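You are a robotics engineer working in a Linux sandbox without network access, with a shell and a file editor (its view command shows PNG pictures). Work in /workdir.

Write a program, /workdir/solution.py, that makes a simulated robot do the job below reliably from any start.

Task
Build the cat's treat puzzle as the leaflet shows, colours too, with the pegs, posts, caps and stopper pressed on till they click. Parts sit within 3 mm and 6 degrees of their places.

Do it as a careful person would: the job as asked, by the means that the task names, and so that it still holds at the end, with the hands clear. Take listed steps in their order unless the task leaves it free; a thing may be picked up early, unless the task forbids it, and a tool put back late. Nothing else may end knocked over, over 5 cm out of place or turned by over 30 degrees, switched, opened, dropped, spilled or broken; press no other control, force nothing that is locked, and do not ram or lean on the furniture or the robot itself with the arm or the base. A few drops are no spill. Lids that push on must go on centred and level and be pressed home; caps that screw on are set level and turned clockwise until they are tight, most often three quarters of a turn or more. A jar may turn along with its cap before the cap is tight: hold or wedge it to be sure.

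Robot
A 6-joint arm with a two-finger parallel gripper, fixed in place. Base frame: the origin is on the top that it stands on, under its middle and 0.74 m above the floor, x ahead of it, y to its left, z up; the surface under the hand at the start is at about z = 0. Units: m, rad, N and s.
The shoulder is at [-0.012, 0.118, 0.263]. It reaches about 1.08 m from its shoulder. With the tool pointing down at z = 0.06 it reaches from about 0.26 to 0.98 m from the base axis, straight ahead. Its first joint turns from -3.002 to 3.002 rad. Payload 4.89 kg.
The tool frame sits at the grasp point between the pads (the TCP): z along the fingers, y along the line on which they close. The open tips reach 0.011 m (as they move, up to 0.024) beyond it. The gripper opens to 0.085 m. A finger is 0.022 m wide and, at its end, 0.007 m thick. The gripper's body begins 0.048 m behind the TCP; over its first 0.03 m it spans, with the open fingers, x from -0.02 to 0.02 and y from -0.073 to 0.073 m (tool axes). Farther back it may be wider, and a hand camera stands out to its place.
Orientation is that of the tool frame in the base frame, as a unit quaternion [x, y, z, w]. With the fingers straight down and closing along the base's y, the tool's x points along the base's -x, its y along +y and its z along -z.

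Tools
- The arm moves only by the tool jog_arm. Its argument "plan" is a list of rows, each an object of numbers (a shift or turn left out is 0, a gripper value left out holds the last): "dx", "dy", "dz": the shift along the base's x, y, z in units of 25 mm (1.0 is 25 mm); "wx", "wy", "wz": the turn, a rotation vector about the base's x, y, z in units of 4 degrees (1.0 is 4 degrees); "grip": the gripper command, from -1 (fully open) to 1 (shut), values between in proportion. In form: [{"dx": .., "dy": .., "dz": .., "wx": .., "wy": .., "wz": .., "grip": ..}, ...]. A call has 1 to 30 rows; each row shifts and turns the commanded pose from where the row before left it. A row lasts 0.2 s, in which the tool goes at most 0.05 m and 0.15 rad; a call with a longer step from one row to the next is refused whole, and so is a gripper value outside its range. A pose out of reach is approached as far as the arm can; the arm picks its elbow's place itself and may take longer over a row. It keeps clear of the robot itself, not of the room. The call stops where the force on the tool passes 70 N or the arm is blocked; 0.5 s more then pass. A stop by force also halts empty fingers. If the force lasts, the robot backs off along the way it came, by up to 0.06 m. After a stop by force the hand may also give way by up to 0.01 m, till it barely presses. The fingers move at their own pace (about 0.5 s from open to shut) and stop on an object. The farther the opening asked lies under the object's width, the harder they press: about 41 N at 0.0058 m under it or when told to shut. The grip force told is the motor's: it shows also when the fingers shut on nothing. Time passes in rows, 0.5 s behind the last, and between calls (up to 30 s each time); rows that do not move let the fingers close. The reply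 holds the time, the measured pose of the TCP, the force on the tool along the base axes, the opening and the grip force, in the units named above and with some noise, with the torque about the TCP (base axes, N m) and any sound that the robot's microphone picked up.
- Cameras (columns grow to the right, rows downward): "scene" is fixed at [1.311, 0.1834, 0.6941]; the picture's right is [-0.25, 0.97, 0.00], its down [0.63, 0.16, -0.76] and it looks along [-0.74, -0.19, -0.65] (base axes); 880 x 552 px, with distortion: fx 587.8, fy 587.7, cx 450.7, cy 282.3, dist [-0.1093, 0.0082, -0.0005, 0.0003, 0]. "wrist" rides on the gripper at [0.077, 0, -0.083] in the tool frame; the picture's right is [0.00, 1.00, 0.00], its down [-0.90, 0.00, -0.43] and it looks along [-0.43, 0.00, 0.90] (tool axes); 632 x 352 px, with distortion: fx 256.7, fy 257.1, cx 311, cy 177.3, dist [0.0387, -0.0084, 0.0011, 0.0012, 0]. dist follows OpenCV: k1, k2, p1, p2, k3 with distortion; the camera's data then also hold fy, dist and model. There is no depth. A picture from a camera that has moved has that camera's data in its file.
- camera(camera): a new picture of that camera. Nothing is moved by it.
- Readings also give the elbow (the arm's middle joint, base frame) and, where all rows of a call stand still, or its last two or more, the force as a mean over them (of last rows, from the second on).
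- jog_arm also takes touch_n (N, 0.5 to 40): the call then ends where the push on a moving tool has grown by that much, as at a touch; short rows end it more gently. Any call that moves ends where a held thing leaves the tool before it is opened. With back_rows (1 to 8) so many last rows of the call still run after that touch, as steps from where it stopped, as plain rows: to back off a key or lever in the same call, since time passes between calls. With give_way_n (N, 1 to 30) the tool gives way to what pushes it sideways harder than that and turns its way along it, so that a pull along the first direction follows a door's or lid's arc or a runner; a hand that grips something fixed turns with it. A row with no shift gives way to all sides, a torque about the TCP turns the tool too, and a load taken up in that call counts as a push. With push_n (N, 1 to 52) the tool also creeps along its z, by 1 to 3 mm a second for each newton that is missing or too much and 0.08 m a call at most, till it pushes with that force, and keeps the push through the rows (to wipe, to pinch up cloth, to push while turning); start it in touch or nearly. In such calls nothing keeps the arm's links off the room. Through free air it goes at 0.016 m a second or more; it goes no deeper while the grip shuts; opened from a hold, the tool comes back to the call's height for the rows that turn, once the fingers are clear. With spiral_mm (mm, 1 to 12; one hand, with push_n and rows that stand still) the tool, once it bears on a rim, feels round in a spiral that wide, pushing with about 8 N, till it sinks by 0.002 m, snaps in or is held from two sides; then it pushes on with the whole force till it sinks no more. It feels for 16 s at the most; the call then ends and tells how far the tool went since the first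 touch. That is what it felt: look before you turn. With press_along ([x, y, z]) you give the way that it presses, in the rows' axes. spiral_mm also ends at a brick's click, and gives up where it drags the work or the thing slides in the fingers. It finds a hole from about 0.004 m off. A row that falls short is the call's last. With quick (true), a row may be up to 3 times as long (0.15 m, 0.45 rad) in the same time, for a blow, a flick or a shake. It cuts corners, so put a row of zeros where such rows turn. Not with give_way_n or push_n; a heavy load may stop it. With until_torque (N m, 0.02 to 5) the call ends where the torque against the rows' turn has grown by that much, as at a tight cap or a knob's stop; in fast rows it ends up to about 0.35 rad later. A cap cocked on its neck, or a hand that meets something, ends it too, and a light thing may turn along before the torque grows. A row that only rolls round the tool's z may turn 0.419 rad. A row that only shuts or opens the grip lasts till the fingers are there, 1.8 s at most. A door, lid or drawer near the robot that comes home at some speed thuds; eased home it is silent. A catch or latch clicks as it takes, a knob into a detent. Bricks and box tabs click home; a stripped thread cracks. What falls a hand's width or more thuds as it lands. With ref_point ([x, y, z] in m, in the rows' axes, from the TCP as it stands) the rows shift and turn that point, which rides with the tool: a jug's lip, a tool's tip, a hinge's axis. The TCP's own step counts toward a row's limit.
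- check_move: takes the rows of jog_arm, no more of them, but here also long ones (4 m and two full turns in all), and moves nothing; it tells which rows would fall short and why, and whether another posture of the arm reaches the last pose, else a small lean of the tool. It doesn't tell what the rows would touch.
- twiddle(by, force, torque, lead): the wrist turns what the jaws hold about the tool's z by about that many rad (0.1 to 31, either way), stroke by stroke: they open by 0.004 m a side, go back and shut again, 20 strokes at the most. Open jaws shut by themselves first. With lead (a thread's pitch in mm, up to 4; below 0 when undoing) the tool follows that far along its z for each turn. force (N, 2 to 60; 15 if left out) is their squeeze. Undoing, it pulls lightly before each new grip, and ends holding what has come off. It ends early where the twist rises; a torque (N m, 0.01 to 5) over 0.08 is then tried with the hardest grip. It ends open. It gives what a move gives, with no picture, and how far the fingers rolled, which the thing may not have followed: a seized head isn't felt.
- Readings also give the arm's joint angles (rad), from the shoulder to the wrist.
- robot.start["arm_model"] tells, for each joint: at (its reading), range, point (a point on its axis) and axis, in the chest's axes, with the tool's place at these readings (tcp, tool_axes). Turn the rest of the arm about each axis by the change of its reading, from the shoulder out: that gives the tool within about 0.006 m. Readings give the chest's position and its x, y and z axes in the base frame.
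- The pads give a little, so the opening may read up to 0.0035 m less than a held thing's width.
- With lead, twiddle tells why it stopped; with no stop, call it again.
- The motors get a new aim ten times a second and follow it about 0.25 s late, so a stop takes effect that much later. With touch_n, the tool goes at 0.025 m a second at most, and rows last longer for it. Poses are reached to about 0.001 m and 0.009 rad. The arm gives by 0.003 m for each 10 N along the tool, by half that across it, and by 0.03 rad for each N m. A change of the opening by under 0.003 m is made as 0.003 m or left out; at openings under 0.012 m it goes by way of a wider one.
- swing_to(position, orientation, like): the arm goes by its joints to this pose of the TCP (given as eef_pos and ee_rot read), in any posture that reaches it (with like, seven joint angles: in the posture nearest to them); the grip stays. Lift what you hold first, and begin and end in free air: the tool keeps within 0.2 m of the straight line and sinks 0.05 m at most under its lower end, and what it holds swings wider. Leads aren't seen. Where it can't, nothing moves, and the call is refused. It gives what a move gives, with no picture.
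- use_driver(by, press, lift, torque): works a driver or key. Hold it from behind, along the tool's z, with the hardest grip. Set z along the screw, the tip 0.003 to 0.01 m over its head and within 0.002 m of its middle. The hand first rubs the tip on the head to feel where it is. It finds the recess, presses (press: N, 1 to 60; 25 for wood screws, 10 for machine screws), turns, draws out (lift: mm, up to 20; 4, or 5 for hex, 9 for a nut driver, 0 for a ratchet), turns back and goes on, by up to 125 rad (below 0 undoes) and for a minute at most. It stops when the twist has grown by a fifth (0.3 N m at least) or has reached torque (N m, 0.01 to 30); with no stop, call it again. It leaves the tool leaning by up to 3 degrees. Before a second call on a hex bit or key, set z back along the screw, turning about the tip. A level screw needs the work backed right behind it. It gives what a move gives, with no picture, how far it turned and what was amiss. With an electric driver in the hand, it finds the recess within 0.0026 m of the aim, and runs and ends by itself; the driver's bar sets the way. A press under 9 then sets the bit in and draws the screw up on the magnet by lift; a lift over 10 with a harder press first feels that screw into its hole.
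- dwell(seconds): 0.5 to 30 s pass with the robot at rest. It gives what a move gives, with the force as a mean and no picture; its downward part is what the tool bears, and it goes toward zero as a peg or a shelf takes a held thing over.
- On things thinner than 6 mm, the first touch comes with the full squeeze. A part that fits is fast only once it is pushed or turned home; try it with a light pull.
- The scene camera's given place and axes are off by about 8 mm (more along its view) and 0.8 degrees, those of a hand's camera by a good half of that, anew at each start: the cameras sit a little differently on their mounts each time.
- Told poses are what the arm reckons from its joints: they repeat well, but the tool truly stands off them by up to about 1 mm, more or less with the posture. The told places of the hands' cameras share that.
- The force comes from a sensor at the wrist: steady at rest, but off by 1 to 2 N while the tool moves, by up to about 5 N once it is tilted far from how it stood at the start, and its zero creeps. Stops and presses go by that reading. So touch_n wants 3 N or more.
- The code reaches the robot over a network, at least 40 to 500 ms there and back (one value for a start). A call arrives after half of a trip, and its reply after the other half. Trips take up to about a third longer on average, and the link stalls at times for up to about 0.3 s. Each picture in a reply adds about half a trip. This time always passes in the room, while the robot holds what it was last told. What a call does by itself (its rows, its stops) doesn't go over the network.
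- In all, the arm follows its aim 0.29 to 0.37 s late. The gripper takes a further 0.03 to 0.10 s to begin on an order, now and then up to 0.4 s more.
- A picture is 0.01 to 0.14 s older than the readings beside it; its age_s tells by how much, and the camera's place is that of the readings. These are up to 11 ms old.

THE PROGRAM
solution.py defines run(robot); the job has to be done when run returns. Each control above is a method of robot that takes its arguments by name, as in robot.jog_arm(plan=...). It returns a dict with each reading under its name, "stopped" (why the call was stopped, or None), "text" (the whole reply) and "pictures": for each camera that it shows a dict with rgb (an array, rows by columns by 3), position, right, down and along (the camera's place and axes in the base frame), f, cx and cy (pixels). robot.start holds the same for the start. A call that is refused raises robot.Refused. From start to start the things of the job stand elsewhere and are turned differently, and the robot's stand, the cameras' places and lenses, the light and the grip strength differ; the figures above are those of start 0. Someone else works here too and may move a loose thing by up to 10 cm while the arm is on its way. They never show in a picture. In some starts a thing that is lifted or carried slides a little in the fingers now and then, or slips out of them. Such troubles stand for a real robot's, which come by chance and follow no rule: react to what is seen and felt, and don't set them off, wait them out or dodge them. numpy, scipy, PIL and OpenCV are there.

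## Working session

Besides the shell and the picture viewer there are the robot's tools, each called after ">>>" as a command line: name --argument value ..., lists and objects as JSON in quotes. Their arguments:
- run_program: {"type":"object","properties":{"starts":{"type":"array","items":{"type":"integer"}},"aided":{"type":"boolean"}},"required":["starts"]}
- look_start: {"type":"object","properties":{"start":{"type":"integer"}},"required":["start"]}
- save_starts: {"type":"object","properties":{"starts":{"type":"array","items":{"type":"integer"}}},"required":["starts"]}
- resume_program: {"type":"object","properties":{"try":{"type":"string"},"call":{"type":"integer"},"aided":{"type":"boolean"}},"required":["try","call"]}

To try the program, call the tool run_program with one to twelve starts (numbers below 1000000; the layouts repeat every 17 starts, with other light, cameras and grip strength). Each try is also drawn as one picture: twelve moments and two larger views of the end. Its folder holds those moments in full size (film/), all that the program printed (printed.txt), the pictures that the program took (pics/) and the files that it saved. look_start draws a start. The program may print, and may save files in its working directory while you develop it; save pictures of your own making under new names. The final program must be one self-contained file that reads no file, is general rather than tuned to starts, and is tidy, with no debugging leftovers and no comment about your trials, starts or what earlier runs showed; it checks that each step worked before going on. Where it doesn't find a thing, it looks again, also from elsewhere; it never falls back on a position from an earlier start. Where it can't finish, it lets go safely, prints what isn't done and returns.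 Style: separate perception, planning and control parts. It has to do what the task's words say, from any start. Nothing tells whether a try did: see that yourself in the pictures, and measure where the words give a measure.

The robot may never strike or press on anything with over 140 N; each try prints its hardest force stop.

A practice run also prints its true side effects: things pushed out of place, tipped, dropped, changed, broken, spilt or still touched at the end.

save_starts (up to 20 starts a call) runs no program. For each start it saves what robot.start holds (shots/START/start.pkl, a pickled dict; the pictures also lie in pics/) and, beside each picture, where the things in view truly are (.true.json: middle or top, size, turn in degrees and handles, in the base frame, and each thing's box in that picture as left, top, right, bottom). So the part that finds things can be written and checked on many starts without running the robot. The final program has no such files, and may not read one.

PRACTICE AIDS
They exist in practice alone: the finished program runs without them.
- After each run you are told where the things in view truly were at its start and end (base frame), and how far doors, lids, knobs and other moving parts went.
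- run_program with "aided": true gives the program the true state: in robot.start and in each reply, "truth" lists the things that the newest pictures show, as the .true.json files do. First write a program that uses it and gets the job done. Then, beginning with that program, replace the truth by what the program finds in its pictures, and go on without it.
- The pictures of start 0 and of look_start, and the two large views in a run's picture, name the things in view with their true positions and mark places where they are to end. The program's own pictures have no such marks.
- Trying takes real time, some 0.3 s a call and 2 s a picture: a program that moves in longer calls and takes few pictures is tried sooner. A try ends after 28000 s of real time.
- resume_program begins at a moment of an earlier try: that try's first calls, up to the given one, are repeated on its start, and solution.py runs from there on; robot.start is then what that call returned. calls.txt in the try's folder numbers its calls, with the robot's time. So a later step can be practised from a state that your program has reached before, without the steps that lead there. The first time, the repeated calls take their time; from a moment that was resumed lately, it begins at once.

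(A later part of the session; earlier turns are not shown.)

```bash
cd /workdir; cat src/10_models.py
```

```text
# ======================================================================================
# Models of the things (outlines are given in mm; a part's origin is the middle of its foot)
# ======================================================================================

@dataclass
class Edges:
    """Sample points on edges, with their directions and the normals of the two faces that meet there."""
    points: np.ndarray
    tangents: np.ndarray
    first: np.ndarray
    second: np.ndarray
    crease: np.ndarray          # how well the edge shows when both faces are in view

    def __getitem__(self, pick):
        return Edges(*(a[pick] for a in vars(self).values()))

    def moved(self, T):
        R = T[:3, :3].T
        return Edges(apply(T, self.points), self.tangents @ R, self.first @ R, self.second @ R, self.crease)

    @staticmethod
    def of(points, tangents, first, second, crease=1.0):
        shape = np.shape(points)
        return Edges(*(np.broadcast_to(a, shape) for a in (points, tangents, first, second)),
                     np.broadcast_to(crease, shape[:1]))

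    @staticmethod
    def joined(pieces):
        return Edges(*(np.concatenate(a) for a in zip(*(vars(p).values() for p in pieces))))


def rectangle(width, length, centre=(0, 0), radius=0.0):
    """Counter-clockwise outline of a rectangle with rounded corners."""
    corners = []
    for k, (a, b) in enumerate(((1, 1), (-1, 1), (-1, -1), (1, -1))):
        for t in (k + (np.linspace(0, 1, 5) if radius else np.zeros(1))) * np.pi / 2:
            corners.append((a * (width / 2 - radius) + radius * np.cos(t), b * (length / 2 - radius) + radius * np.sin(t)))
    return np.array(corners) + centre


def circle(radius, centre=(0, 0), count=24):
    t = np.arange(count) * 2 * np.pi / count
    return np.c_[np.cos(t), np.sin(t)] * radius / np.cos(np.pi / count) + centre


def sides_of(outline):
    """Directions, outward normals and lengths of a counter-clockwise outline's sides."""
    step = np.roll(outline, -1, axis=0) - outline
    along = unit(step)
    return along, np.c_[along[:, 1], -along[:, 0]], np.linalg.norm(step, axis=1)


def spread(length, spacing):
    count = max(1, round(length / spacing))
    return (np.arange(count) + 0.5) * length / count


def walk(outline, spacing):
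    """Evenly spaced points along an outline, with directions and outward normals, in the plane z = 0."""
    along, out, length = sides_of(outline)
    ends = np.cumsum(length)
    s = spread(ends[-1], spacing)
    side = np.searchsorted(ends, s)
    points = outline[side] + along[side] * (s - ends[side] + length[side])[:, None]
    return [np.c_[a, np.zeros(len(s))] for a in (points, along[side], out[side])]


def outline_distance(outline, points):
    """Signed distance of 2D points from an outline (negative inside)."""
    nearest = np.full(len(points), np.inf)
    inside = np.zeros(len(points), bool)
    for a, b in zip(outline, np.roll(outline, -1, axis=0)):
        side, offset = b - a, points - a
        share = np.clip(offset @ side / (side @ side), 0, 1)
        nearest = np.minimum(nearest, np.linalg.norm(offset - share[:, None] * side, axis=1))
        if side[1]:
            inside ^= ((offset[:, 1] >= 0) != (points[:, 1] >= b[1])) & (offset[:, 0] < offset[:, 1] * side[0] / side[1])
    return np.where(inside, -nearest, nearest)


def corners(low, high):
    return np.array(list(itertools.product(*zip(low, high))))


def box_distance(points, low, high):
    excess = np.maximum(low - points, points - high)
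    return np.linalg.norm(np.maximum(excess, 0), axis=-1) + np.minimum(excess.max(axis=-1), 0)


def box_hides(points, eye, low, high):
    """Whether the box lies between each point and the eye."""
    ray = eye - points
    ray = np.where(np.abs(ray) < 1e-9, 1e-9, ray)
    a, b = (low - points) / ray, (high - points) / ray
    enter, leave = np.minimum(a, b).max(axis=-1), np.maximum(a, b).min(axis=-1)
    return (enter < leave) & (leave > 0) & (enter < 1)


ACROSS_X = pose(rotation=np.c_[Y, Z, X])
ACROSS_Y = pose(rotation=np.c_[X, Z, -Y])


class Prism:
    """An outline drawn out along the z axis of its frame, perhaps with a pocket (a Prism) in its lower face."""

    def __init__(self, outline, low, high, frame=np.eye(4), pocket=None):
        self.outline, self.low, self.high = np.array(outline) * MM, low * MM, high * MM
        self.frame, self.pocket = frame, pocket

    def distance(self, points):
        p = to_local(self.frame, points)
        d = np.c_[outline_distance(self.outline, p[:, :2]), np.maximum(self.low - p[:, 2], p[:, 2] - self.high)]
        d = np.linalg.norm(np.maximum(d, 0), axis=1) + np.minimum(d.max(axis=1), 0)
        return np.maximum(d, -self.pocket.distance(p)) if self.pocket else d

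    def edges(self, spacing):
        points, along, out = walk(self.outline, spacing)
        pieces = [Edges.of(points + Z * self.low, along, out, -Z), Edges.of(points + Z * self.high, along, out, Z)]
        if self.pocket:
            points, along, _ = walk(self.pocket.outline, spacing)
            pieces.append(Edges.of(points + Z * self.low, along, -Z, -Z, 3.0))
        normals = np.c_[sides_of(self.outline)[1], np.zeros(len(self.outline))]
        heights = self.low + spread(self.high - self.low, spacing)
        for k, corner in enumerate(self.outline):
            if normals[k - 1] @ normals[k] < 0.8:
                pieces.append(Edges.of(np.r_[corner, 0] + np.outer(heights, Z), Z, normals[k - 1], normals[k]))
        return Edges.joined(pieces).moved(self.frame)


class Lathe:
    """A counter-clockwise (radius, height) profile turned about the z axis of its frame."""

    def __init__(self, profile, frame=np.eye(4)):
        self.profile, self.frame = np.array(profile, float) * MM, frame
        along, out, length = sides_of(self.profile)
        rows = [np.r_[self.profile[k] + s * along[k], along[k], out[k]] for k in range(len(length))
                if out[k, 0] > 0.3 for s in spread(length[k], 2.5 * MM)]
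        self.flank = np.array(rows)

    def distance(self, points):
        p = to_local(self.frame, points)
        mirrored = np.where(self.profile[:, :1] > 0, self.profile, self.profile - (1, 0))
        return outline_distance(mirrored, np.c_[np.hypot(p[:, 0], p[:, 1]), p[:, 2]])

    @staticmethod
    def _turned(rz, angle):
        rz = np.broadcast_to(rz, (len(angle), 2))
        return np.c_[rz[:, 0] * np.cos(angle), rz[:, 0] * np.sin(angle), rz[:, 1]]

    def edges(self, spacing):
        out = sides_of(self.profile)[1]
        pieces = []
        for k, corner in enumerate(self.profile):
            if corner[0] > 0:
                t = spread(2 * np.pi, spacing / corner[0])
                pieces.append(Edges.of(self._turned(corner, t), self._turned((1, 0), t + np.pi / 2),
                                       self._turned(out[k - 1], t), self._turned(out[k], t),
                                       float(out[k - 1] @ out[k] < 0.4)))
        return Edges.joined(pieces).moved(self.frame)

    def limbs(self, eye):
        """The lines along which the round flanks turn away from the eye."""
        e, f = to_local(self.frame, eye), self.flank
        cosine = (f[:, 0] - f[:, 5] * (e[2] - f[:, 1]) / f[:, 4]) / max(np.hypot(e[0], e[1]), 1e-6)
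        f, opening = f[np.abs(cosine) < 1], np.arccos(cosine[np.abs(cosine) < 1])
        f, t = np.r_[f, f], np.arctan2(e[1], e[0]) + np.r_[opening, -opening]
        normal = self._turned(f[:, 4:], t)
        return Edges.of(self._turned(f[:, :2], t), self._turned(f[:, 2:4], t), normal, normal).moved(self.frame)


@dataclass(eq=False)
class Pinch:
    """A place where the pads can hold a part: a patch in the plane midway between them (mm)."""
    line: np.ndarray            # along which the pads close
    width: float
    low: tuple                  # the patch's corners
    high: tuple
    penalty: float = 0.0


class PartShape:
    """A loose part: its solids, colour and symmetry, the ways to hold it and the tilts (degrees) to put it down in."""
    MARGIN = 8 * MM

    def __init__(self, name, size, colour, solids, pinches, is_round, tilts, clear=(), crease=0.5, clarity=1.0):
        self.name, self.colour, self.pinches, self.is_round = name, colour, pinches, is_round
        self.tilts, self.clarity = tilts, clarity
        self.spins = [flat_pose(0, 0, 0, turn * DEG) for turn in range(0, 360, 15 if is_round else 180)]
        self.high = np.array(size) * MM * (0.5, 0.5, 1)
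        self.low = self.high * (-1, -1, 0)
        self.centre = (self.low + self.high) / 2
        self.radius = np.linalg.norm(self.high - self.centre)
        self.origin = self.low - self.MARGIN
        counts = np.ceil((self.high + self.MARGIN - self.origin) / MM).astype(int) + 1
        grid = np.indices(counts).reshape(3, -1).T * MM + self.origin
        opaque = np.min([s.distance(grid) for s in solids], axis=0)
        whole = np.min([opaque] + [s.distance(grid) for s in clear], axis=0)
        self.field = whole.reshape(counts).astype(np.float32)
        self.opaque = (opaque < -0.75 * MM).reshape(counts)
        self.lathes = [s for s in (*solids, *clear) if isinstance(s, Lathe)]
        edges = Edges.joined([s.edges(2.5 * MM) for s in (*solids, *clear)])
        self.edges = edges[self.distance(edges.points + unit(edges.first + edges.second) * MM) > 0.3 * MM]
        self.edges.crease = self.edges.crease * crease
        self.core = self._scattered(grid[opaque < -1.2 * MM], 24)
        self.surface = grid[np.abs(whole) < 0.55 * MM]
        self.skin = np.r_[self._scattered(self.surface, 120), self.edges.points[::2]]

    @staticmethod
    def _scattered(points, count):
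        chosen, nearest = [], np.linalg.norm(points - points.mean(axis=0), axis=1)
        for _ in range(count):
            chosen.append(points[nearest.argmax()])
            nearest = np.minimum(nearest, np.linalg.norm(points - chosen[-1], axis=1))
        return np.array(chosen)

    def distance(self, points):
        near = np.clip(points, self.origin, self.high + self.MARGIN)
        inner = ndimage.map_coordinates(self.field, ((near - self.origin) / MM).T, order=1, mode="nearest")
        return inner + np.linalg.norm(points - near, axis=1) * 0.8

    def hides(self, points, eye):
        hidden = box_hides(points, eye, self.low, self.high)
        start = points[hidden]
        ray = unit(eye - start)
        first = np.maximum(((self.centre - start) * ray).sum(axis=1) - self.radius, MM)
        steps = first[:, None] + np.arange(0, 2 * self.radius, 1.3 * MM)
        cell = ((start - self.origin)[:, None] + steps[..., None] * ray[:, None]) / MM + 0.5
        cell = np.clip(cell.astype(int), 0, np.array(self.opaque.shape) - 1)
        hidden[hidden] = self.opaque[cell[..., 0], cell[..., 1], cell[..., 2]].any(axis=1)
        return hidden

    def visible_edges(self, eye):
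        """Points, directions and weights of the edges that an eye (in the part's frame) sees."""
        edges = Edges.joined([self.edges] + [lathe.limbs(eye) for lathe in self.lathes])
        sight = unit(eye - edges.points)
        a, b = (edges.first * sight).sum(axis=1), (edges.second * sight).sum(axis=1)
        weight = np.where(np.minimum(a, b) < 0.01, 1.0, edges.crease)
        keep = np.flatnonzero((np.maximum(a, b) > -0.01) & (weight > 0)
                              & (np.abs((edges.tangents * sight).sum(axis=1)) < 0.97))
        keep = keep[~self.hides(edges.points[keep], eye)]
        return edges.points[keep], edges.tangents[keep], weight[keep]

    def lowest(self, rotation):
        """Height of the lowest point over the origin when the part is turned so."""
        return (self.skin @ rotation[2]).min()


class SlabShape:
    """A plate whose top face bears lines: the board, a tray or the leaflet."""
    is_round, clarity = False, 1.0

    def __init__(self, name, size, colour, outlines, spacing, frame=np.eye(4), plain_sides=False):
        self.name, self.colour, self.frame, self.plain_sides = name, colour, frame, plain_sides
        self.high = np.array(size) * MM * (0.5, 0.5, 1)
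        self.low = self.high * (-1, -1, 0)
        self.centre = apply(frame, (self.low + self.high) / 2)
        self.radius = np.linalg.norm(self.high - self.low) / 2
        lines = [walk(o * MM, min(spacing * MM, sides_of(o * MM)[2].sum() / 16)) for o in outlines]
        self.points = apply(frame, np.concatenate([line[0] for line in lines]) + Z * self.high[2])
        self.tangents = np.concatenate([line[1] for line in lines]) @ frame[:3, :3].T
        inner = itertools.product(np.linspace(-0.9, 0.9, 7), np.linspace(-0.9, 0.9, 5), [1])
        self.core = apply(frame, np.array(list(inner)) * self.high)
        self.surface = apply(frame, square_grid(1, 0.02) * self.high + Z * self.high[2])
        self.outline = np.c_[outlines[0] * MM, np.full(len(outlines[0]), self.high[2])]

    def distance(self, points):
        return box_distance(to_local(self.frame, points), self.low, self.high)

    def hides(self, points, eye):
        return box_hides(to_local(self.frame, points), to_local(self.frame, eye), self.low + MM, self.high - MM)

    def visible_edges(self, eye):
        count = len(self.points) if to_local(self.frame, eye)[2] > 0.03 else 0
        points, tangents, weight = self.points[:count], self.tangents[:count], np.ones(count)
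        if self.plain_sides:
            facing = ((eye - points) * np.cross(tangents, Z)).sum(axis=1) > 0
            return (np.r_[points, points[facing] * (1, 1, 0)], np.r_[tangents, tangents[facing]],
                    np.r_[np.where(facing, 0.5, 1.0), 0.5 * weight[facing]])
        return points, tangents, weight


def peg_shape(name, colour, height):
    profile = [(0, 0), (4.2, 0), (5, 0.8), (5, 12), (9, 12), (7.1, height - 3.5), (6, height - 1), (3.6, height), (0, height)]
    pinches = [Pinch(Y, 18, (0, 0, 13), (0, 0, height - 4))]
    pinches += [Pinch(line, height, (-3, -3, height / 2), (3, 3, height / 2), 1.0) for line in (Z, -Z)]
    return PartShape(name, (18, 18, height), colour, [Lathe(profile)], pinches, True, (90,))


def cover_shape(colour):
    profile = [(0, 0), (17.2, 0), (17.2, 7), (22, 7), (22, 11.2), (21.2, 12), (7, 12), (7, 24.8), (5.8, 26), (0, 26)]
    pinches = [Pinch(Y, 14, (0, 0, 13), (0, 0, 25)), Pinch(Y, 44, (0, 0, 7), (0, 0, 12), 2.5)]
    return PartShape(colour + " cover", (44, 44, 26), colour, [Lathe(profile)], pinches, True, (0, 25, 50, 135, 180))


def post_shape():
    outline = [(-10, 0), (10, 0), (10, 14), (15, 14), (15, 90), (4.5, 90), (4.5, 72), (-4.5, 72), (-4.5, 90), (-15, 90),
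               (-15, 14), (-10, 14)]
    pinches = [Pinch(X, 12, (0, -15, 45), (0, 15, 74)), Pinch(Y, 30, (-6, 0, 45), (6, 0, 85), 1.0)]
    return PartShape("post", (12, 30, 90), None, [Prism(outline, -6, 6, ACROSS_X)], pinches, False, (0, 90), crease=0.7)


def tube_shape():
    axle = [(0, 15), (6, 15), (6, 28), (3.5, 28), (3.5, 41), (0, 41)]
    solids = [Lathe([(0, 0), (16, 0), (16, 8), (0, 8)]), Lathe([(13, 40), (16.2, 40), (16.2, 52), (13, 52)])]
    solids += [Lathe(axle, flat_pose(0, 0, 46 * MM, turn) @ ACROSS_X) for turn in (0, np.pi)]
    wall = Lathe([(13, 8), (16, 8), (16, 64), (13, 64)])
    pinches = [Pinch(Y, 32.4, (0, 0, 38), (0, 0, 63)), Pinch(X, 32.4, (0, 0, 2), (0, 0, 34), 2.0),
               Pinch(X, 32.4, (0, 0, 54), (0, 0, 63), 2.0)]
    return PartShape("tube", (82, 33, 64), "white", solids, pinches, False, (0, 20, 90), [wall], crease=0.7, clarity=0.8)


def cap_shape():
    block = Prism(rectangle(19, 37), 0, 13.4, pocket=Prism(rectangle(12.6, 30.6), -9, 10))
    pinches = [Pinch(Y, 37, (-9.5, 0, 0), (9.5, 0, 13.4)), Pinch(X, 19, (0, -18.5, 0), (0, 18.5, 13.4), 1.5)]
    return PartShape("cap", (19, 37, 13.4), "black", [block], pinches, False, (0, 25, 90, 180), crease=0.2)


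def fence_shape():
    crest = [(x, 36 + 4 * np.cos(x * 3 * np.pi / 64)) for x in np.linspace(64, -64, 25)]
    outline = [(-64, 12), (-50, 12), (-50, 0), (50, 0), (50, 12), (64, 12)] + crest
    return PartShape("fence", (128, 12, 40), "green", [Prism(outline, -6, 6, ACROSS_Y)],
                     [Pinch(Y, 12, (-30, 0, 13), (30, 0, 36))], False, (0,))


POST, TUBE, CAP, FENCE = post_shape(), tube_shape(), cap_shape(), fence_shape()
STOPPER = PartShape("stopper", (32, 32, 17), "purple",
                    [Lathe([(0, 0), (12.6, 0), (12.6, 7), (16, 7), (16, 15.8), (14.8, 17), (0, 17)])],
                    [Pinch(Y, 32, (0, 0, 7), (0, 0, 16))], True, (0, 25, 50, 70, 180))
CUP = PartShape("cup", (42, 42, 34), None, [Lathe([(0, 0), (20.7, 0), (21, 34), (18.3, 34), (18.3, 3), (0, 3)])],
                [Pinch(Y, 42, (0, 0, 3), (0, 0, 34))], True, (0, 25, 90, 180), crease=0.8, clarity=0.9)
COVERS = {colour: cover_shape(colour) for colour in ("red", "yellow", "blue")}
PEGS = {"orange": peg_shape("tall peg", "orange", 60), "teal": peg_shape("short peg", "teal", 40)}
KIT = {POST: 2, TUBE: 1, CAP: 2, STOPPER: 1, CUP: 3, FENCE: 2, **dict.fromkeys(COVERS.values(), 1),
       **dict.fromkeys(PEGS.values(), 3)}

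# Places on the board, mm from its middle.
WELLS = [(-128, 62), (-62, 62), (4, 62)]
MORTISES, SPINNER = [(70, 56), (140, 56)], (105, 56)
SLOTS = [(78, -26), (78, -78)]
PEG_HOLES = [(x, y) for y in (-22, -76) for x in (-138, -92, -46)]
BOARD = SlabShape("board", (340, 220, 22), "wood",
                  [rectangle(340, 220, radius=14)] + [circle(21.5, c) for c in WELLS]
                  + [rectangle(12.6, 20.6, c) for c in MORTISES] + [rectangle(101, 12.9, c) for c in SLOTS]
                  + [circle(5.2, c, 16) for c in PEG_HOLES], 8)
TRAY = SlabShape("tray", (210, 280, 18), "wood", [rectangle(210, 280, radius=10)], 8, plain_sides=True)

# The leaflet's origin is the middle of its lower edge; PLAN is its picture of the board from above.
PLAN_CENTRE, PLAN_SCALE = np.array([124.5, -106]), 0.312
PLAN_OUTLINE = rectangle(340 * PLAN_SCALE, 220 * PLAN_SCALE, radius=4)
PLAN = SlabShape("plan", (340 * PLAN_SCALE, 220 * PLAN_SCALE, 0), None, [PLAN_OUTLINE], 3)
LEAFLET = SlabShape("leaflet", (424, 300, 3), "paper",
                    [rectangle(424, 300), PLAN_OUTLINE + PLAN_CENTRE, rectangle(408, 88, (0, -13)), rectangle(204, 176, (0, 31))],
                    12, pose(rotation=rot(X * 60 * DEG)) @ pose((0, 0.15, -3 * MM)))


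@dataclass(eq=False)
class Place:
    """Where a part belongs on the board."""
    shape: PartShape
    spot: tuple                 # its foot when it is home, mm
    depth: float                # how far it goes in, mm
    clicks: bool = False
    bases: tuple = ()           # the places of the parts that it sits on

    @property
    def pose(self):
        return pose(np.array(self.spot) * MM)

    def __str__(self):
        return f"the {self.shape.name} at ({self.spot[0]}, {self.spot[1]}) mm on the board"


def leaflet_steps(cover_colours, peg_colours):
    """The places in the order of the leaflet's steps; within a step the order is free."""
    posts = [Place(POST, (*xy, 8), 14, True) for xy in MORTISES]
    tube = Place(TUBE, (*SPINNER, 37.3), 21, False, tuple(posts))
    caps = [Place(CAP, (*post.spot[:2], 88), 10, True, (post, tube)) for post in posts]
    cups = [Place(CUP, (*xy, 10), 12) for xy in WELLS]
    return [posts, [tube], caps, [Place(STOPPER, (*SPINNER, 94.3), 7, True, (tube,))], cups,
            [Place(COVERS[colour], (*cup.spot[:2], 37), 7, False, (cup,)) for colour, cup in zip(cover_colours, cups)],
            [Place(FENCE, (*xy, 10), 12) for xy in SLOTS],
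            [Place(PEGS[colour], (*xy, 10), 12, True) for colour, xy in zip(peg_colours, PEG_HOLES)]]


@dataclass(eq=False)
class Thing:
    shape: object
    pose: np.ndarray
    score: float = 0.0          # the share of it that pictures confirmed
    evidence: float = 0.0       # how much of the pictures it explained
    seen: float = 0.0           # how many of its edge points they could show

    @property
    def centre(self):
        return apply(self.pose, self.shape.centre)

    @property
    def tilt(self):
        return angle_between(self.pose[:3, 2], Z)

    def distance(self, points):
        return self.shape.distance(to_local(self.pose, points))

    def hides(self, points, eye):
        return self.shape.hides(to_local(self.pose, points), to_local(self.pose, eye))


def tip_reach(opening):
    """How far the fingertips reach beyond the TCP at an opening; the fingers swing on links."""
    link = 57.15 * MM
    return 24 * MM - link + np.sqrt(link ** 2 - (opening / 2 - 6 * MM) ** 2)


@functools.lru_cache(maxsize=None)
def hand_boxes(opening):
    """The hand as boxes (low corner, high corner) in the tool frame; the first two are the pads."""
    w, tip = opening / MM / 2, tip_reach(opening) / MM
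    finger = [((-11, w, tip - 37.5), (11, w + 7, tip)),
              ((-8, w + 7, tip - 12), (8, w + 11.5, tip - 2)),
              ((-9, w + 7, tip - 40), (9, w + 14, tip - 12)),
              ((-18, w, tip - 54), (18, w + 33, tip - 38)),
              ((-19.5, w / 2, -66), (19.5, w + 33, tip - 52)),
              ((-19.5, 0, -98), (19.5, 73, -58))]
    boxes = []
    for low, high in finger:
        boxes += [(low, high), ((low[0], -high[1], low[2]), (high[0], -low[1], high[2]))]
    boxes += [((-18, -25, -100), (18, 25, -48)), ((-36, -36, -150), (36, 36, -98)),
              ((-56, -17, -118), (-30, 17, -81)), ((61, -15, -118), (98, 15, -80)), ((36, -6, -126), (62, 6, -104))]
    return np.array(boxes) * MM


# The robot's stand: its plate, its pole and the arm's foot, as boxes.
STAND = np.array([((-0.14, -0.235, 0), (0.15, 0.145, 0.105)), ((-0.125, -0.205, 0), (-0.055, -0.135, 1.0)),
                  ((-0.005, -0.065, 0), (0.125, 0.065, 0.33))])
POLE, POLE_RADIUS = np.array([-0.09, -0.17]), 0.026
```

```bash
cd /workdir; cat src/60_control.py; cat src/00_geometry.py
```

```text
# ======================================================================================
# Control: the arm, the fingers and the cameras
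# ======================================================================================

STILL = {"dx": 0.0}
STIFFNESS = 3000.0              # of the arm against a push from below, N/m


class Setback(Exception):
    """A step did not work and has to be planned anew."""


class Hand:
    """Moves the arm and the fingers, takes pictures, and keeps the newest readings."""

    def __init__(self, robot):
        self.robot = robot
        self.arm = Arm(robot.start["arm_model"], np.array(robot.start["chest position"]))
        self.wrist_camera, self.scene_camera = Camera(), Camera()
        self.clicked = False
        self._note(robot.start)
        self.idle_force = self.force

    def _note(self, reply):
        self.reply = reply
        self.tool = pose(reply["eef_pos"], Rotation.from_quat(reply["ee_rot"]).as_matrix())
        self.opening = round(reply["width"], 4)
        self.force = np.array(reply["mean force"] if "mean force" in reply else reply["ft_force"])
        self.clicked = self.clicked or "snap" in str(reply.get("heard"))

    def _rows(self, legs):
        rows, last = [], self.tool
        for leg in legs:
            rows += [STILL] * (2 if rows else 0)
            for T in leg:
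                step = np.r_[(T[:3, 3] - last[:3, 3]) / 0.025, rotvec(T[:3, :3] @ last[:3, :3].T) / (4 * DEG)]
                rows.append(dict(zip(("dx", "dy", "dz", "wx", "wy", "wz"), step.tolist())))
                last = T
        return rows

    def _jog(self, rows, **options):
        """Runs rows; tells whether they all ran."""
        for first in range(0, len(rows), 30):
            try:
                self._note(self.robot.jog_arm(plan=rows[first:first + 30], **options))
            except self.robot.Refused as refusal:
                raise Setback(f"a move was refused ({refusal})") from None
            if self.reply["stopped"]:
                return False
        return True

    def _line(self, goal, step):
        """Poses on the straight way to a goal, at most a step apart."""
        shift, turn = goal[:3, 3] - self.tool[:3, 3], rotvec(goal[:3, :3] @ self.tool[:3, :3].T)
        count = int(np.ceil(max(np.linalg.norm(shift) / step, np.linalg.norm(turn) / (10 * step), 1)))
        return [pose(self.tool[:3, 3] + t * shift, rot(t * turn) @ self.tool[:3, :3]) for t in np.arange(1, count + 1) / count]

    def can_follow(self, poses):
        picks = np.unique(np.linspace(0, len(poses) - 1, 28).round().astype(int))
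        try:
            return not self.robot.check_move(plan=self._rows([[poses[k] for k in picks]])).get("would fall short")
        except self.robot.Refused:
            return True

    def follow(self, legs):
        """Runs through free air along legs of poses, pausing at the corners between them."""
        if not self._jog(self._rows(legs) + [STILL]):
            raise Setback(f"a move was stopped ({self.reply['stopped']})")
        if legs and gap(self.tool, legs[-1][-1])[0] > 0.03:
            raise Setback("a move fell short")

    def withdraw(self, height):
        """Goes straight up, gently at first."""
        first = min(height, 0.016)
        leg = self._line(shifted(self.tool, Z * first), 0.004)
        self.follow([leg + glide(leg[-1], shifted(leg[-1], Z * (height - first)))])

    def feel(self, goal, force, step=0.005):
        """Goes straight toward a pose until it is there or something pushes back; tells whether something did."""
        return not self._jog(self._rows([self._line(goal, step)]), touch_n=force)

    def settle(self, goal, point=np.zeros(3)):
        """Corrects the pose in free air until a point of the tool is where it would be in a goal pose."""
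        if gap(self.tool, goal)[1] > 0.4 * DEG:
            self._jog(self._rows([self._line(goal, 0.005)]) + [STILL])
        for _ in range(2):
            error = apply(goal, point) - apply(self.tool, point)
            if np.abs(error[:2]).max() > 0.6 * MM or abs(error[2]) > 2 * MM:
                self._jog(self._rows([self._line(shifted(self.tool, error), 0.005)]) + [STILL])
        if np.linalg.norm(apply(goal, point) - apply(self.tool, point)) > 4 * MM:
            raise Setback("the hand does not get to its place")
        self.idle_force = self.force

    def push(self, force, rows=8, **options):
        self._jog([STILL] * rows, push_n=force, press_along=[0, 0, -1], **options)

    def relax(self):
        """Rises until the hand no longer presses down."""
        for _ in range(4):
            load = self.force[2] - self.idle_force[2]
            if load < 3:
                return
            self._jog(self._rows([self._line(shifted(self.tool, Z * max((load - 1) / STIFFNESS, MM)), 0.004)]) + [STILL])

    def set_opening(self, opening):
        if abs(opening - self.opening) > 1.5 * MM:
            self._jog([{"grip": float(np.clip(1 - 2 * opening / WIDE, -1, 1))}])

    def wrist_view(self):
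        return View(self.robot.camera(camera="wrist")["pictures"]["wrist"], self.wrist_camera, self.tool, self.opening)

    def scene_view(self):
        return View(self.robot.camera(camera="scene")["pictures"]["scene"], self.scene_camera)


class Pilot:
    """Takes the hand, with what it carries, from place to place."""

    def __init__(self, hand, table):
        self.hand, self.table = hand, table
        self.load = self.pinch = None           # the held part, in the tool frame, and how it is held

    def room(self, *without):
        return Room(self.hand.arm, [t for t in self.table.parts + self.table.slabs if t not in without])

    def rise(self):
        height = CRUISE - lowest_point(self.hand.tool, self.hand.opening, self.load)
        if height > 3 * MM:
            self.hand.withdraw(height)

    def go(self, options, target=lambda option: option, opening=None):
        """Goes to the first of some options that there is a clear way to, feeling its way down; gives that option."""
        hand, room = self.hand, self.room()
        self.rise()
        for option in itertools.islice(options, 15):
            goal = target(option)
            if opening:
                hand.set_opening(opening(option))
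                self.rise()
            above = over_parts(goal, hand.opening, self.load)
            legs = plan_path(room, hand.tool, above, hand.opening, self.load)
            if legs is None:
                continue
            way = [T for leg in legs for T in leg] + [goal]
            if room.arm_room(way).min() < 0.04 and not hand.can_follow(way):
                print("      check_move says no")  # DEV
                continue
            hand.follow(legs)
            if above[2, 3] > goal[2, 3] + MM and hand.feel(goal, 8):
                raise Setback("something is in the way down")
            return option
        raise Setback("there is no clear way for the arm")

    def look(self, eyes, points, yaws=None):
        """A list with the view of some points from the best of some places; empty if the arm gets to none."""
        self.rise()
        if not self.load:
            self.hand.set_opening(WIDE)
        try:
            self.go(view_poses(self.room(), self.hand.tool, eyes, points, yaws))
        except Setback as setback:
            print("      no view:", setback)  # DEV
            return []
        return [self.hand.wrist_view()]

    def look_round(self, point, count, hiding):
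        """Near views of a point from several sides."""
        views = []
        for _ in range(count):
            views += self.look(eyes_round(point, hiding, [v.eye for v in views]), square_grid(0.03, 0.03) + point)
        return views

    def look_over(self, frame, sides=((-1, -1), (-1, 1), (1, 1), (1, -1))):
        """Views that together cover an area somewhat larger than a tray."""
        sides = [np.r_[side, 0] for side in sides]
        first = np.argmin([np.linalg.norm(apply(frame, side * 0.1) - self.hand.tool[:3, 3]) for side in sides])
        views = []
        for side in sides[first:] + sides[:first]:
            eye = apply(frame, side * (0.08, 0.11, 0) + 0.25 * Z)
            views += self.look(eyes_near(eye), apply(frame, square_grid(0.12, 0.06) + side * (0.03, 0.05, 0)))
        return views
"""Builds the cat's treat puzzle as its leaflet shows.

The file has five parts: geometry, models of the things, perception, planning and control.
Lengths are in metres unless they are multiplied by MM; poses are 4x4 matrices in the base frame.
"""
import functools
import itertools
from dataclasses import dataclass, field

import cv2
import numpy as np
from scipy import ndimage
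from scipy.spatial.transform import Rotation

# ======================================================================================
# Geometry
# ======================================================================================

MM = 1e-3
DEG = np.pi / 180
X, Y, Z = np.eye(3)


def unit(v):
    v = np.asarray(v, float)
    return v / np.maximum(np.linalg.norm(v, axis=-1, keepdims=True), 1e-12)


def rot(vector):
    """Rotation matrix of a rotation vector."""
    return cv2.Rodrigues(np.asarray(vector, float))[0]


def rotvec(matrix):
    return Rotation.from_matrix(matrix).as_rotvec()


def pose(position=(0, 0, 0), rotation=None):
    T = np.eye(4)
    T[:3, 3] = position
    if rotation is not None:
        T[:3, :3] = rotation
    return T


def flat_pose(x, y, z, yaw):
    return pose((x, y, z), rot(Z * yaw))


def inverse(T):
    return pose(-T[:3, :3].T @ T[:3, 3], T[:3, :3].T)


def apply(T, points):
    return np.asarray(points) @ T[:3, :3].T + T[:3, 3]


def to_local(T, points):
    return (np.asarray(points) - T[:3, 3]) @ T[:3, :3]


def shifted(T, shift):
    return pose(T[:3, 3] + shift, T[:3, :3])


def yaw_of(T):
    return np.arctan2(T[1, 0], T[0, 0])


def wrap(angle):
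    return (angle + np.pi) % (2 * np.pi) - np.pi


def angle_between(a, b):
    return np.arccos(np.clip(unit(a) @ unit(b), -1, 1))


def swing(a, b):
    """The smallest rotation that takes direction a to direction b."""
    axis = np.cross(a, b)
    if np.linalg.norm(axis) < 1e-9:
        axis = np.cross(a, X if abs(unit(a)[0]) < 0.9 else Y)
    return rot(unit(axis) * angle_between(a, b))


def gap(A, B):
    """Distance and angle between two poses."""
    cosine = (np.trace(A[:3, :3].T @ B[:3, :3]) - 1) / 2
    return np.linalg.norm(A[:3, 3] - B[:3, 3]), np.arccos(np.clip(cosine, -1, 1))


def square_grid(half, step):
    """Points in a square of the plane z = 0 around the origin."""
    count = int(half / step + 1e-6)
    s = np.arange(-count, count + 1) * step
    return np.c_[np.repeat(s, len(s)), np.tile(s, len(s)), np.zeros(len(s) ** 2)]


def lattice(low, high, step):
    """Points at equal steps in a box, laid out from its middle."""
    middle, counts = np.add(low, high) / 2, (np.subtract(high, low) / 2 / step + 1e-6).astype(int)
    return middle + (np.indices(2 * counts + 1).reshape(3, -1).T - counts) * step
```

```bash
cd /workdir; sed -n 330,470p runs/014_start6/printed.txt | cut -c1-200 | grep -v "track " | head -120
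```

```text
[723]       aim error [0.26 0.46] [ 0.15 -0.23  0.14]
[725]       touch 3.1 [-0.2  0.   1.1] False
[726]       push 14 0.1 [-2.4   2.32 12.57] False
[727]       push 26 -0.4 [-3.18  4.64 25.03] False
[732]       verify 0.42 54 [-0.13 -0.04  0.01] 0.1
[739]    press (-138, -76, 10) touch 7.1
[741]       verify 0.33 55 [ 0.04  0.18 -0.01] 0.1
[749]       verify again 0.67 138 [0.05 0.   7.22] 17.2
[749] setback: the short peg at (-138, -76) mm on the board does not sit right
[758]       refit tall peg 0.79 236 [0.57 0.06 0.72] tilt 93.2
[758]   take tall peg tilt 93 [  85.65 -435.31   27.61]
[767]    pick w 18 open 34 cost 6.1 lean 2 to None
[768]       hover 0.79 0.76 83 [-0.26  0.25 -0.84] 1.3
[773]       grip 17.6 [-0.03  0.22  0.28] [ 0.78  0.25 -0.67]
[776]    park [ 217.25 -391.52   26.77] tilt 90 cost 7.3 lean 4
[777]       load 0.16 [0.05 0.3  0.05] [-0.   -0.05  0.  ] | free 0.18 [-1.63  0.22  1.15] [-0.   -6.51  0.  ] 80
[779]       down [ 0.49 -0.83  0.29] [ 0.2  0.4 -0.3]
[790]       refit tall peg 0.67 240 [-2.47  3.64 -1.09] tilt 93.2
[790]   take tall peg tilt 93 [ 215.25 -388.67   26.03]
[795]    pick w 18 open 34 cost 8.0 lean 33 to (-138, -22, 10)
[797]       hover 0.66 0.61 75 [-0.12  0.45 -0.17] 6.1
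[800]       grip 16.5 [ 0.05 -0.21  0.84] [-0.33 -0.08  0.12]
[804]    seat (-138, -22, 10) cost 1.6 lean 59
[806]       load 0.35 [-0.34  0.23 -0.23] [ 0.01 -0.19  0.02] | free 0.49 [-4.68  0.19  3.49] [ 0.   -3.12  0.01] 67
[815]    park [ 117.05 -400.73   26.78] tilt 90 cost 7.3 lean 28
[817]       load 0.27 [ 0.44 -0.02  0.27] [-0.    0.09 -0.01] | free 0.45 [19.21 -0.04 30.63] [ 0.   33.62  0.  ] 73
[820]    seat (-138, -22, 10) cost 0.3 lean 29
[821]       load 0.24 [-0.3  -0.05 -0.16] [-0.    0.06 -0.  ] | free 0.26 [-0.71 -0.06 -0.06] [-0.   -0.06 -0.  ] 36
[821]       aim error [ 0.29 -0.15] [-0.15  0.12 -0.26]
[823]       touch -3.7 [ 0.   0.2 -0.1] False
[826]       verify 0.15 38 [-0.01 -0.   -0.  ] 0.0
[834]       verify again 0.25 187 [ 1.27 -0.35  4.21] 4.0
[834] setback: the tall peg at (-138, -22) mm on the board does not sit right
[843]    hunt tall peg [ 0.35 -0.51  0.  ] [(0.75, array([ 354.77, -508.06,   31.44]), 92)]
[849]       refit short peg 0.68 139 [-0.39 -0.23  0.39] tilt 6.1
[849]   take short peg tilt 6 [ 347.53 -564.92   37.19]
[853]    pick w 18 open 34 cost 0.8 lean 6 to (-138, -76, 10)
[854]       hover 0.74 0.66 53 [-0.13  0.08 -0.03] 22.1
[857]       grip 17.6 [0.16 0.05 0.69] [-0.32 -0.33  0.58]
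[860]    seat (-138, -76, 10) cost 0.4 lean 1
[862]       load 0.23 [-0.02  0.12  0.05] [ 0.   -0.04  0.  ] | free 0.32 [-4.01  0.01  5.94] [-0.    0.57 -0.  ] 62
[865]    seat (-138, -76, 10) cost 0.0 lean 0
[867]       load 0.24 [-0.04  0.01 -0.  ] [-0.   -0.06 -0.  ] | free 0.29 [-6.88  0.02  3.16] [ -0.   -22.84  -0.  ] 63
[868]       aim error [-0.28  0.  ] [-0.21 -0.08  0.1 ]
[870]       touch 6.8 [-0.1  0.7  0.9] False
[871]       SPIRAL 0.1 [3.76 2.13] [-0.5   1.03  7.56] False stopped in row 5: it sank and bears again, or is held from two sides; the commanded pose is now the measured one
[872]       push 14 -0.6 [-1.51  4.02 13.28] False
[873]       push 26 -5.4 [-1.94  7.04 22.88] True
[879]       verify 0.63 54 [ 0.1  -0.09  0.03] 0.0
[888]       refit tall peg 0.73 232 [ 0.41  0.32 -1.62] tilt 92.1
[888]   take tall peg tilt 92 [ 354.73 -507.9    29.71]
[892]    pick w 18 open 34 cost 7.8 lean 32 to (-46, -22, 10)
[893]       hover 0.64 0.36 77 [ 0.12 -0.21  0.22] 12.4
[896]       grip 17.2 [ 0.19 -0.19 -0.14] [-0.48  0.19 -0.13]
[899]    seat (-46, -22, 10) cost 1.7 lean 60
[900]       load 0.28 [-0.52  0.04 -0.33] [ 0.02 -0.13  0.03] | free 0.29 [18.77 -0.04 26.17] [-0.   31.79 -0.  ] 75
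[900]       aim error [-0.18  0.24] [-0.06  0.01 -0.02]
[902]       touch 11.0 [1.1 0.1 0.3] False
[903]       SPIRAL 5.5 [0.73 0.34] [-1.33 -0.16  7.44] False stopped in row 5: it sank and bears again, or is held from two sides; the commanded pose is now the measured one
[904] setback: the tall peg did not go into its place
[907]    seat (-46, -22, 10) cost 1.6 lean 60
[908]       load 0.33 [-0.49  0.15 -0.36] [ 0.01 -0.05  0.02] | free 0.36 [-0.86  0.16 -0.67] [ 0.01 -0.45  0.02] 75
[909]       aim error [ 0.2  -0.55] [-0.19 -0.24  0.13]
[911]       touch 9.5 [-0.2  0.5  1.2] False
[912]       SPIRAL 5.3 [ 0.11 -0.32] [-0.99 -0.18  7.4 ] False stopped in row 5: it sank and bears again, or is held from two sides; the commanded pose is now the measured one
[913] setback: the tall peg did not go into its place
[916]    seat (-138, -22, 10) cost 1.6 lean 60
[918]       load 0.44 [-0.34  0.26 -0.2 ] [ 0.01 -0.13  0.02] | free 0.53 [-3.86  0.2   3.11] [ 0.01 -1.9   0.01] 69
[921]    seat (-46, -22, 10) cost 1.7 lean 62
[922]       load 0.25 [ 0.23 -0.08  0.08] [-0.   -0.04 -0.  ] | free 0.28 [ 2.18 -0.11 -1.71] [-0.01  1.11 -0.01] 75
[922]       aim error [-0.46  0.1 ] [ 0.2   0.09 -0.19]
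[924]       touch 6.4 [ 1.5 -0.9  0.6] False
[925]       SPIRAL 0.9 [0.71 0.46] [ 0.6  -0.68  7.85] False stopped in row 5: it sank and bears again, or is held from two sides; the commanded pose is now the measured one
[926]       push 14 0.8 [ 0.17  0.68 10.17] False
[927]       push 26 0.8 [-0.26  2.64 22.04] False
[932]       verify 0.44 69 [0.15 0.05 0.02] 0.4
[938]    press (-46, -22, 10) touch 6.4
[940]       verify 0.27 70 [ 0.33 -0.41 -0.01] 0.1
[948]       verify again 0.84 185 [-0.14 -0.15  6.07] 5.1
[948] setback: the tall peg at (-46, -22) mm on the board does not sit right
[953]       refit tall peg 0.75 118 [ 0.53  0.24 -0.41] tilt 5.2
[953]   take tall peg tilt 5 [ 442.28 -521.99   45.49]
[957]    pick w 18 open 34 cost 0.1 lean 5 to (-46, -22, 10)
[959]       hover 0.82 0.76 71 [ 0.22 -0.01  0.67] 11.6
[964]       grip 16.5 [-0.36  0.61  0.85] [-0.95 -0.35  0.68]
[967]    seat (-46, -22, 10) cost 0.0 lean 0
[968]       load 0.6 [0.22 0.1  0.36] [ 0.01 -0.17  0.  ] | free 0.61 [-0.05  0.06  1.14] [-0.    0.12 -0.  ] 75
[968]       aim error [-0.27 -0.09] [-0.   -0.18  0.2 ]
[970]       touch 10.7 [-0.4  0.5  0.6] False
[971]       SPIRAL 5.4 [-0.75  0.09] [-0.3   0.8   7.37] False stopped in row 5: it sank and bears again, or is held from two sides; the commanded pose is now the measured one
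[972] setback: the tall peg did not go into its place
[975]    seat (-46, -22, 10) cost 0.0 lean 0
[977]       load 0.62 [-0.21 -0.05 -0.11] [ 0.01 -0.06  0.  ] | free 0.62 [-0.24 -0.04 -0.36] [ 0.01 -0.35  0.  ] 75
[977]       aim error [0.27 0.08] [ 0.06 -0.29 -0.11]
[979]       touch 11.1 [-1.1  0.9  0.2] False
[980]       SPIRAL 5.9 [0.02 0.34] [-0.79  0.65  7.47] False stopped in row 5: it sank and bears again, or is held from two sides; the commanded pose is now the measured one
[981] setback: the tall peg did not go into its place
[984]    seat (-92, -76, 10) cost 0.0 lean 0
[985]       load 0.47 [0.04 0.   0.02] [0.01 0.01 0.  ] | free 0.46 [-0.76 -0.02  0.51] [ 0.01 -0.37  0.  ] 75
[986]       aim error [-0.13  0.25] [-0.   -0.1  -0.14]
[988]       touch 10.1 [ 0.7 -0.4  1.6] False
[989]       SPIRAL 5.8 [-0.98  0.22] [ 0.8  -0.26  7.8 ] False stopped in row 5: it sank and bears again, or is held from two sides; the commanded pose is now the measured one
[990] setback: the tall peg did not go into its place
[993]    seat (-46, -22, 10) cost 0.0 lean 0
[994]       load 0.48 [-0.06  0.08 -0.11] [-0.    0.14 -0.  ] | free 0.49 [-0.42  0.09  2.31] [ 0.    2.78 -0.  ] 75
[994]       aim error [-0.04 -0.18] [0.21 0.23 0.03]
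[996]       touch 11.9 [ 0.  -0.4 -0.1] False
[997]       SPIRAL 5.8 [-1.56  0.99] [-0.1   0.11  7.6 ] False stopped in row 5: it sank and bears again, or is held from two sides; the commanded pose is now the measured one
[998] setback: the tall peg did not go into its place
[1006] setback: there is no clear way for the arm
[1006] setback: there is no clear way for the arm
[1006] setback: there is no clear way for the arm
[1006] setback: there is no clear way for the arm
[1006] setback: there is no clear way for the arm
[1006] setback: there is no clear way for the arm
[1020]       verify 0.61 233 [ 0.07 -0.8  -0.03] 0.3
[1020]       verify 0.66 138 [-0.53 -0.08  0.13] 0.2
```

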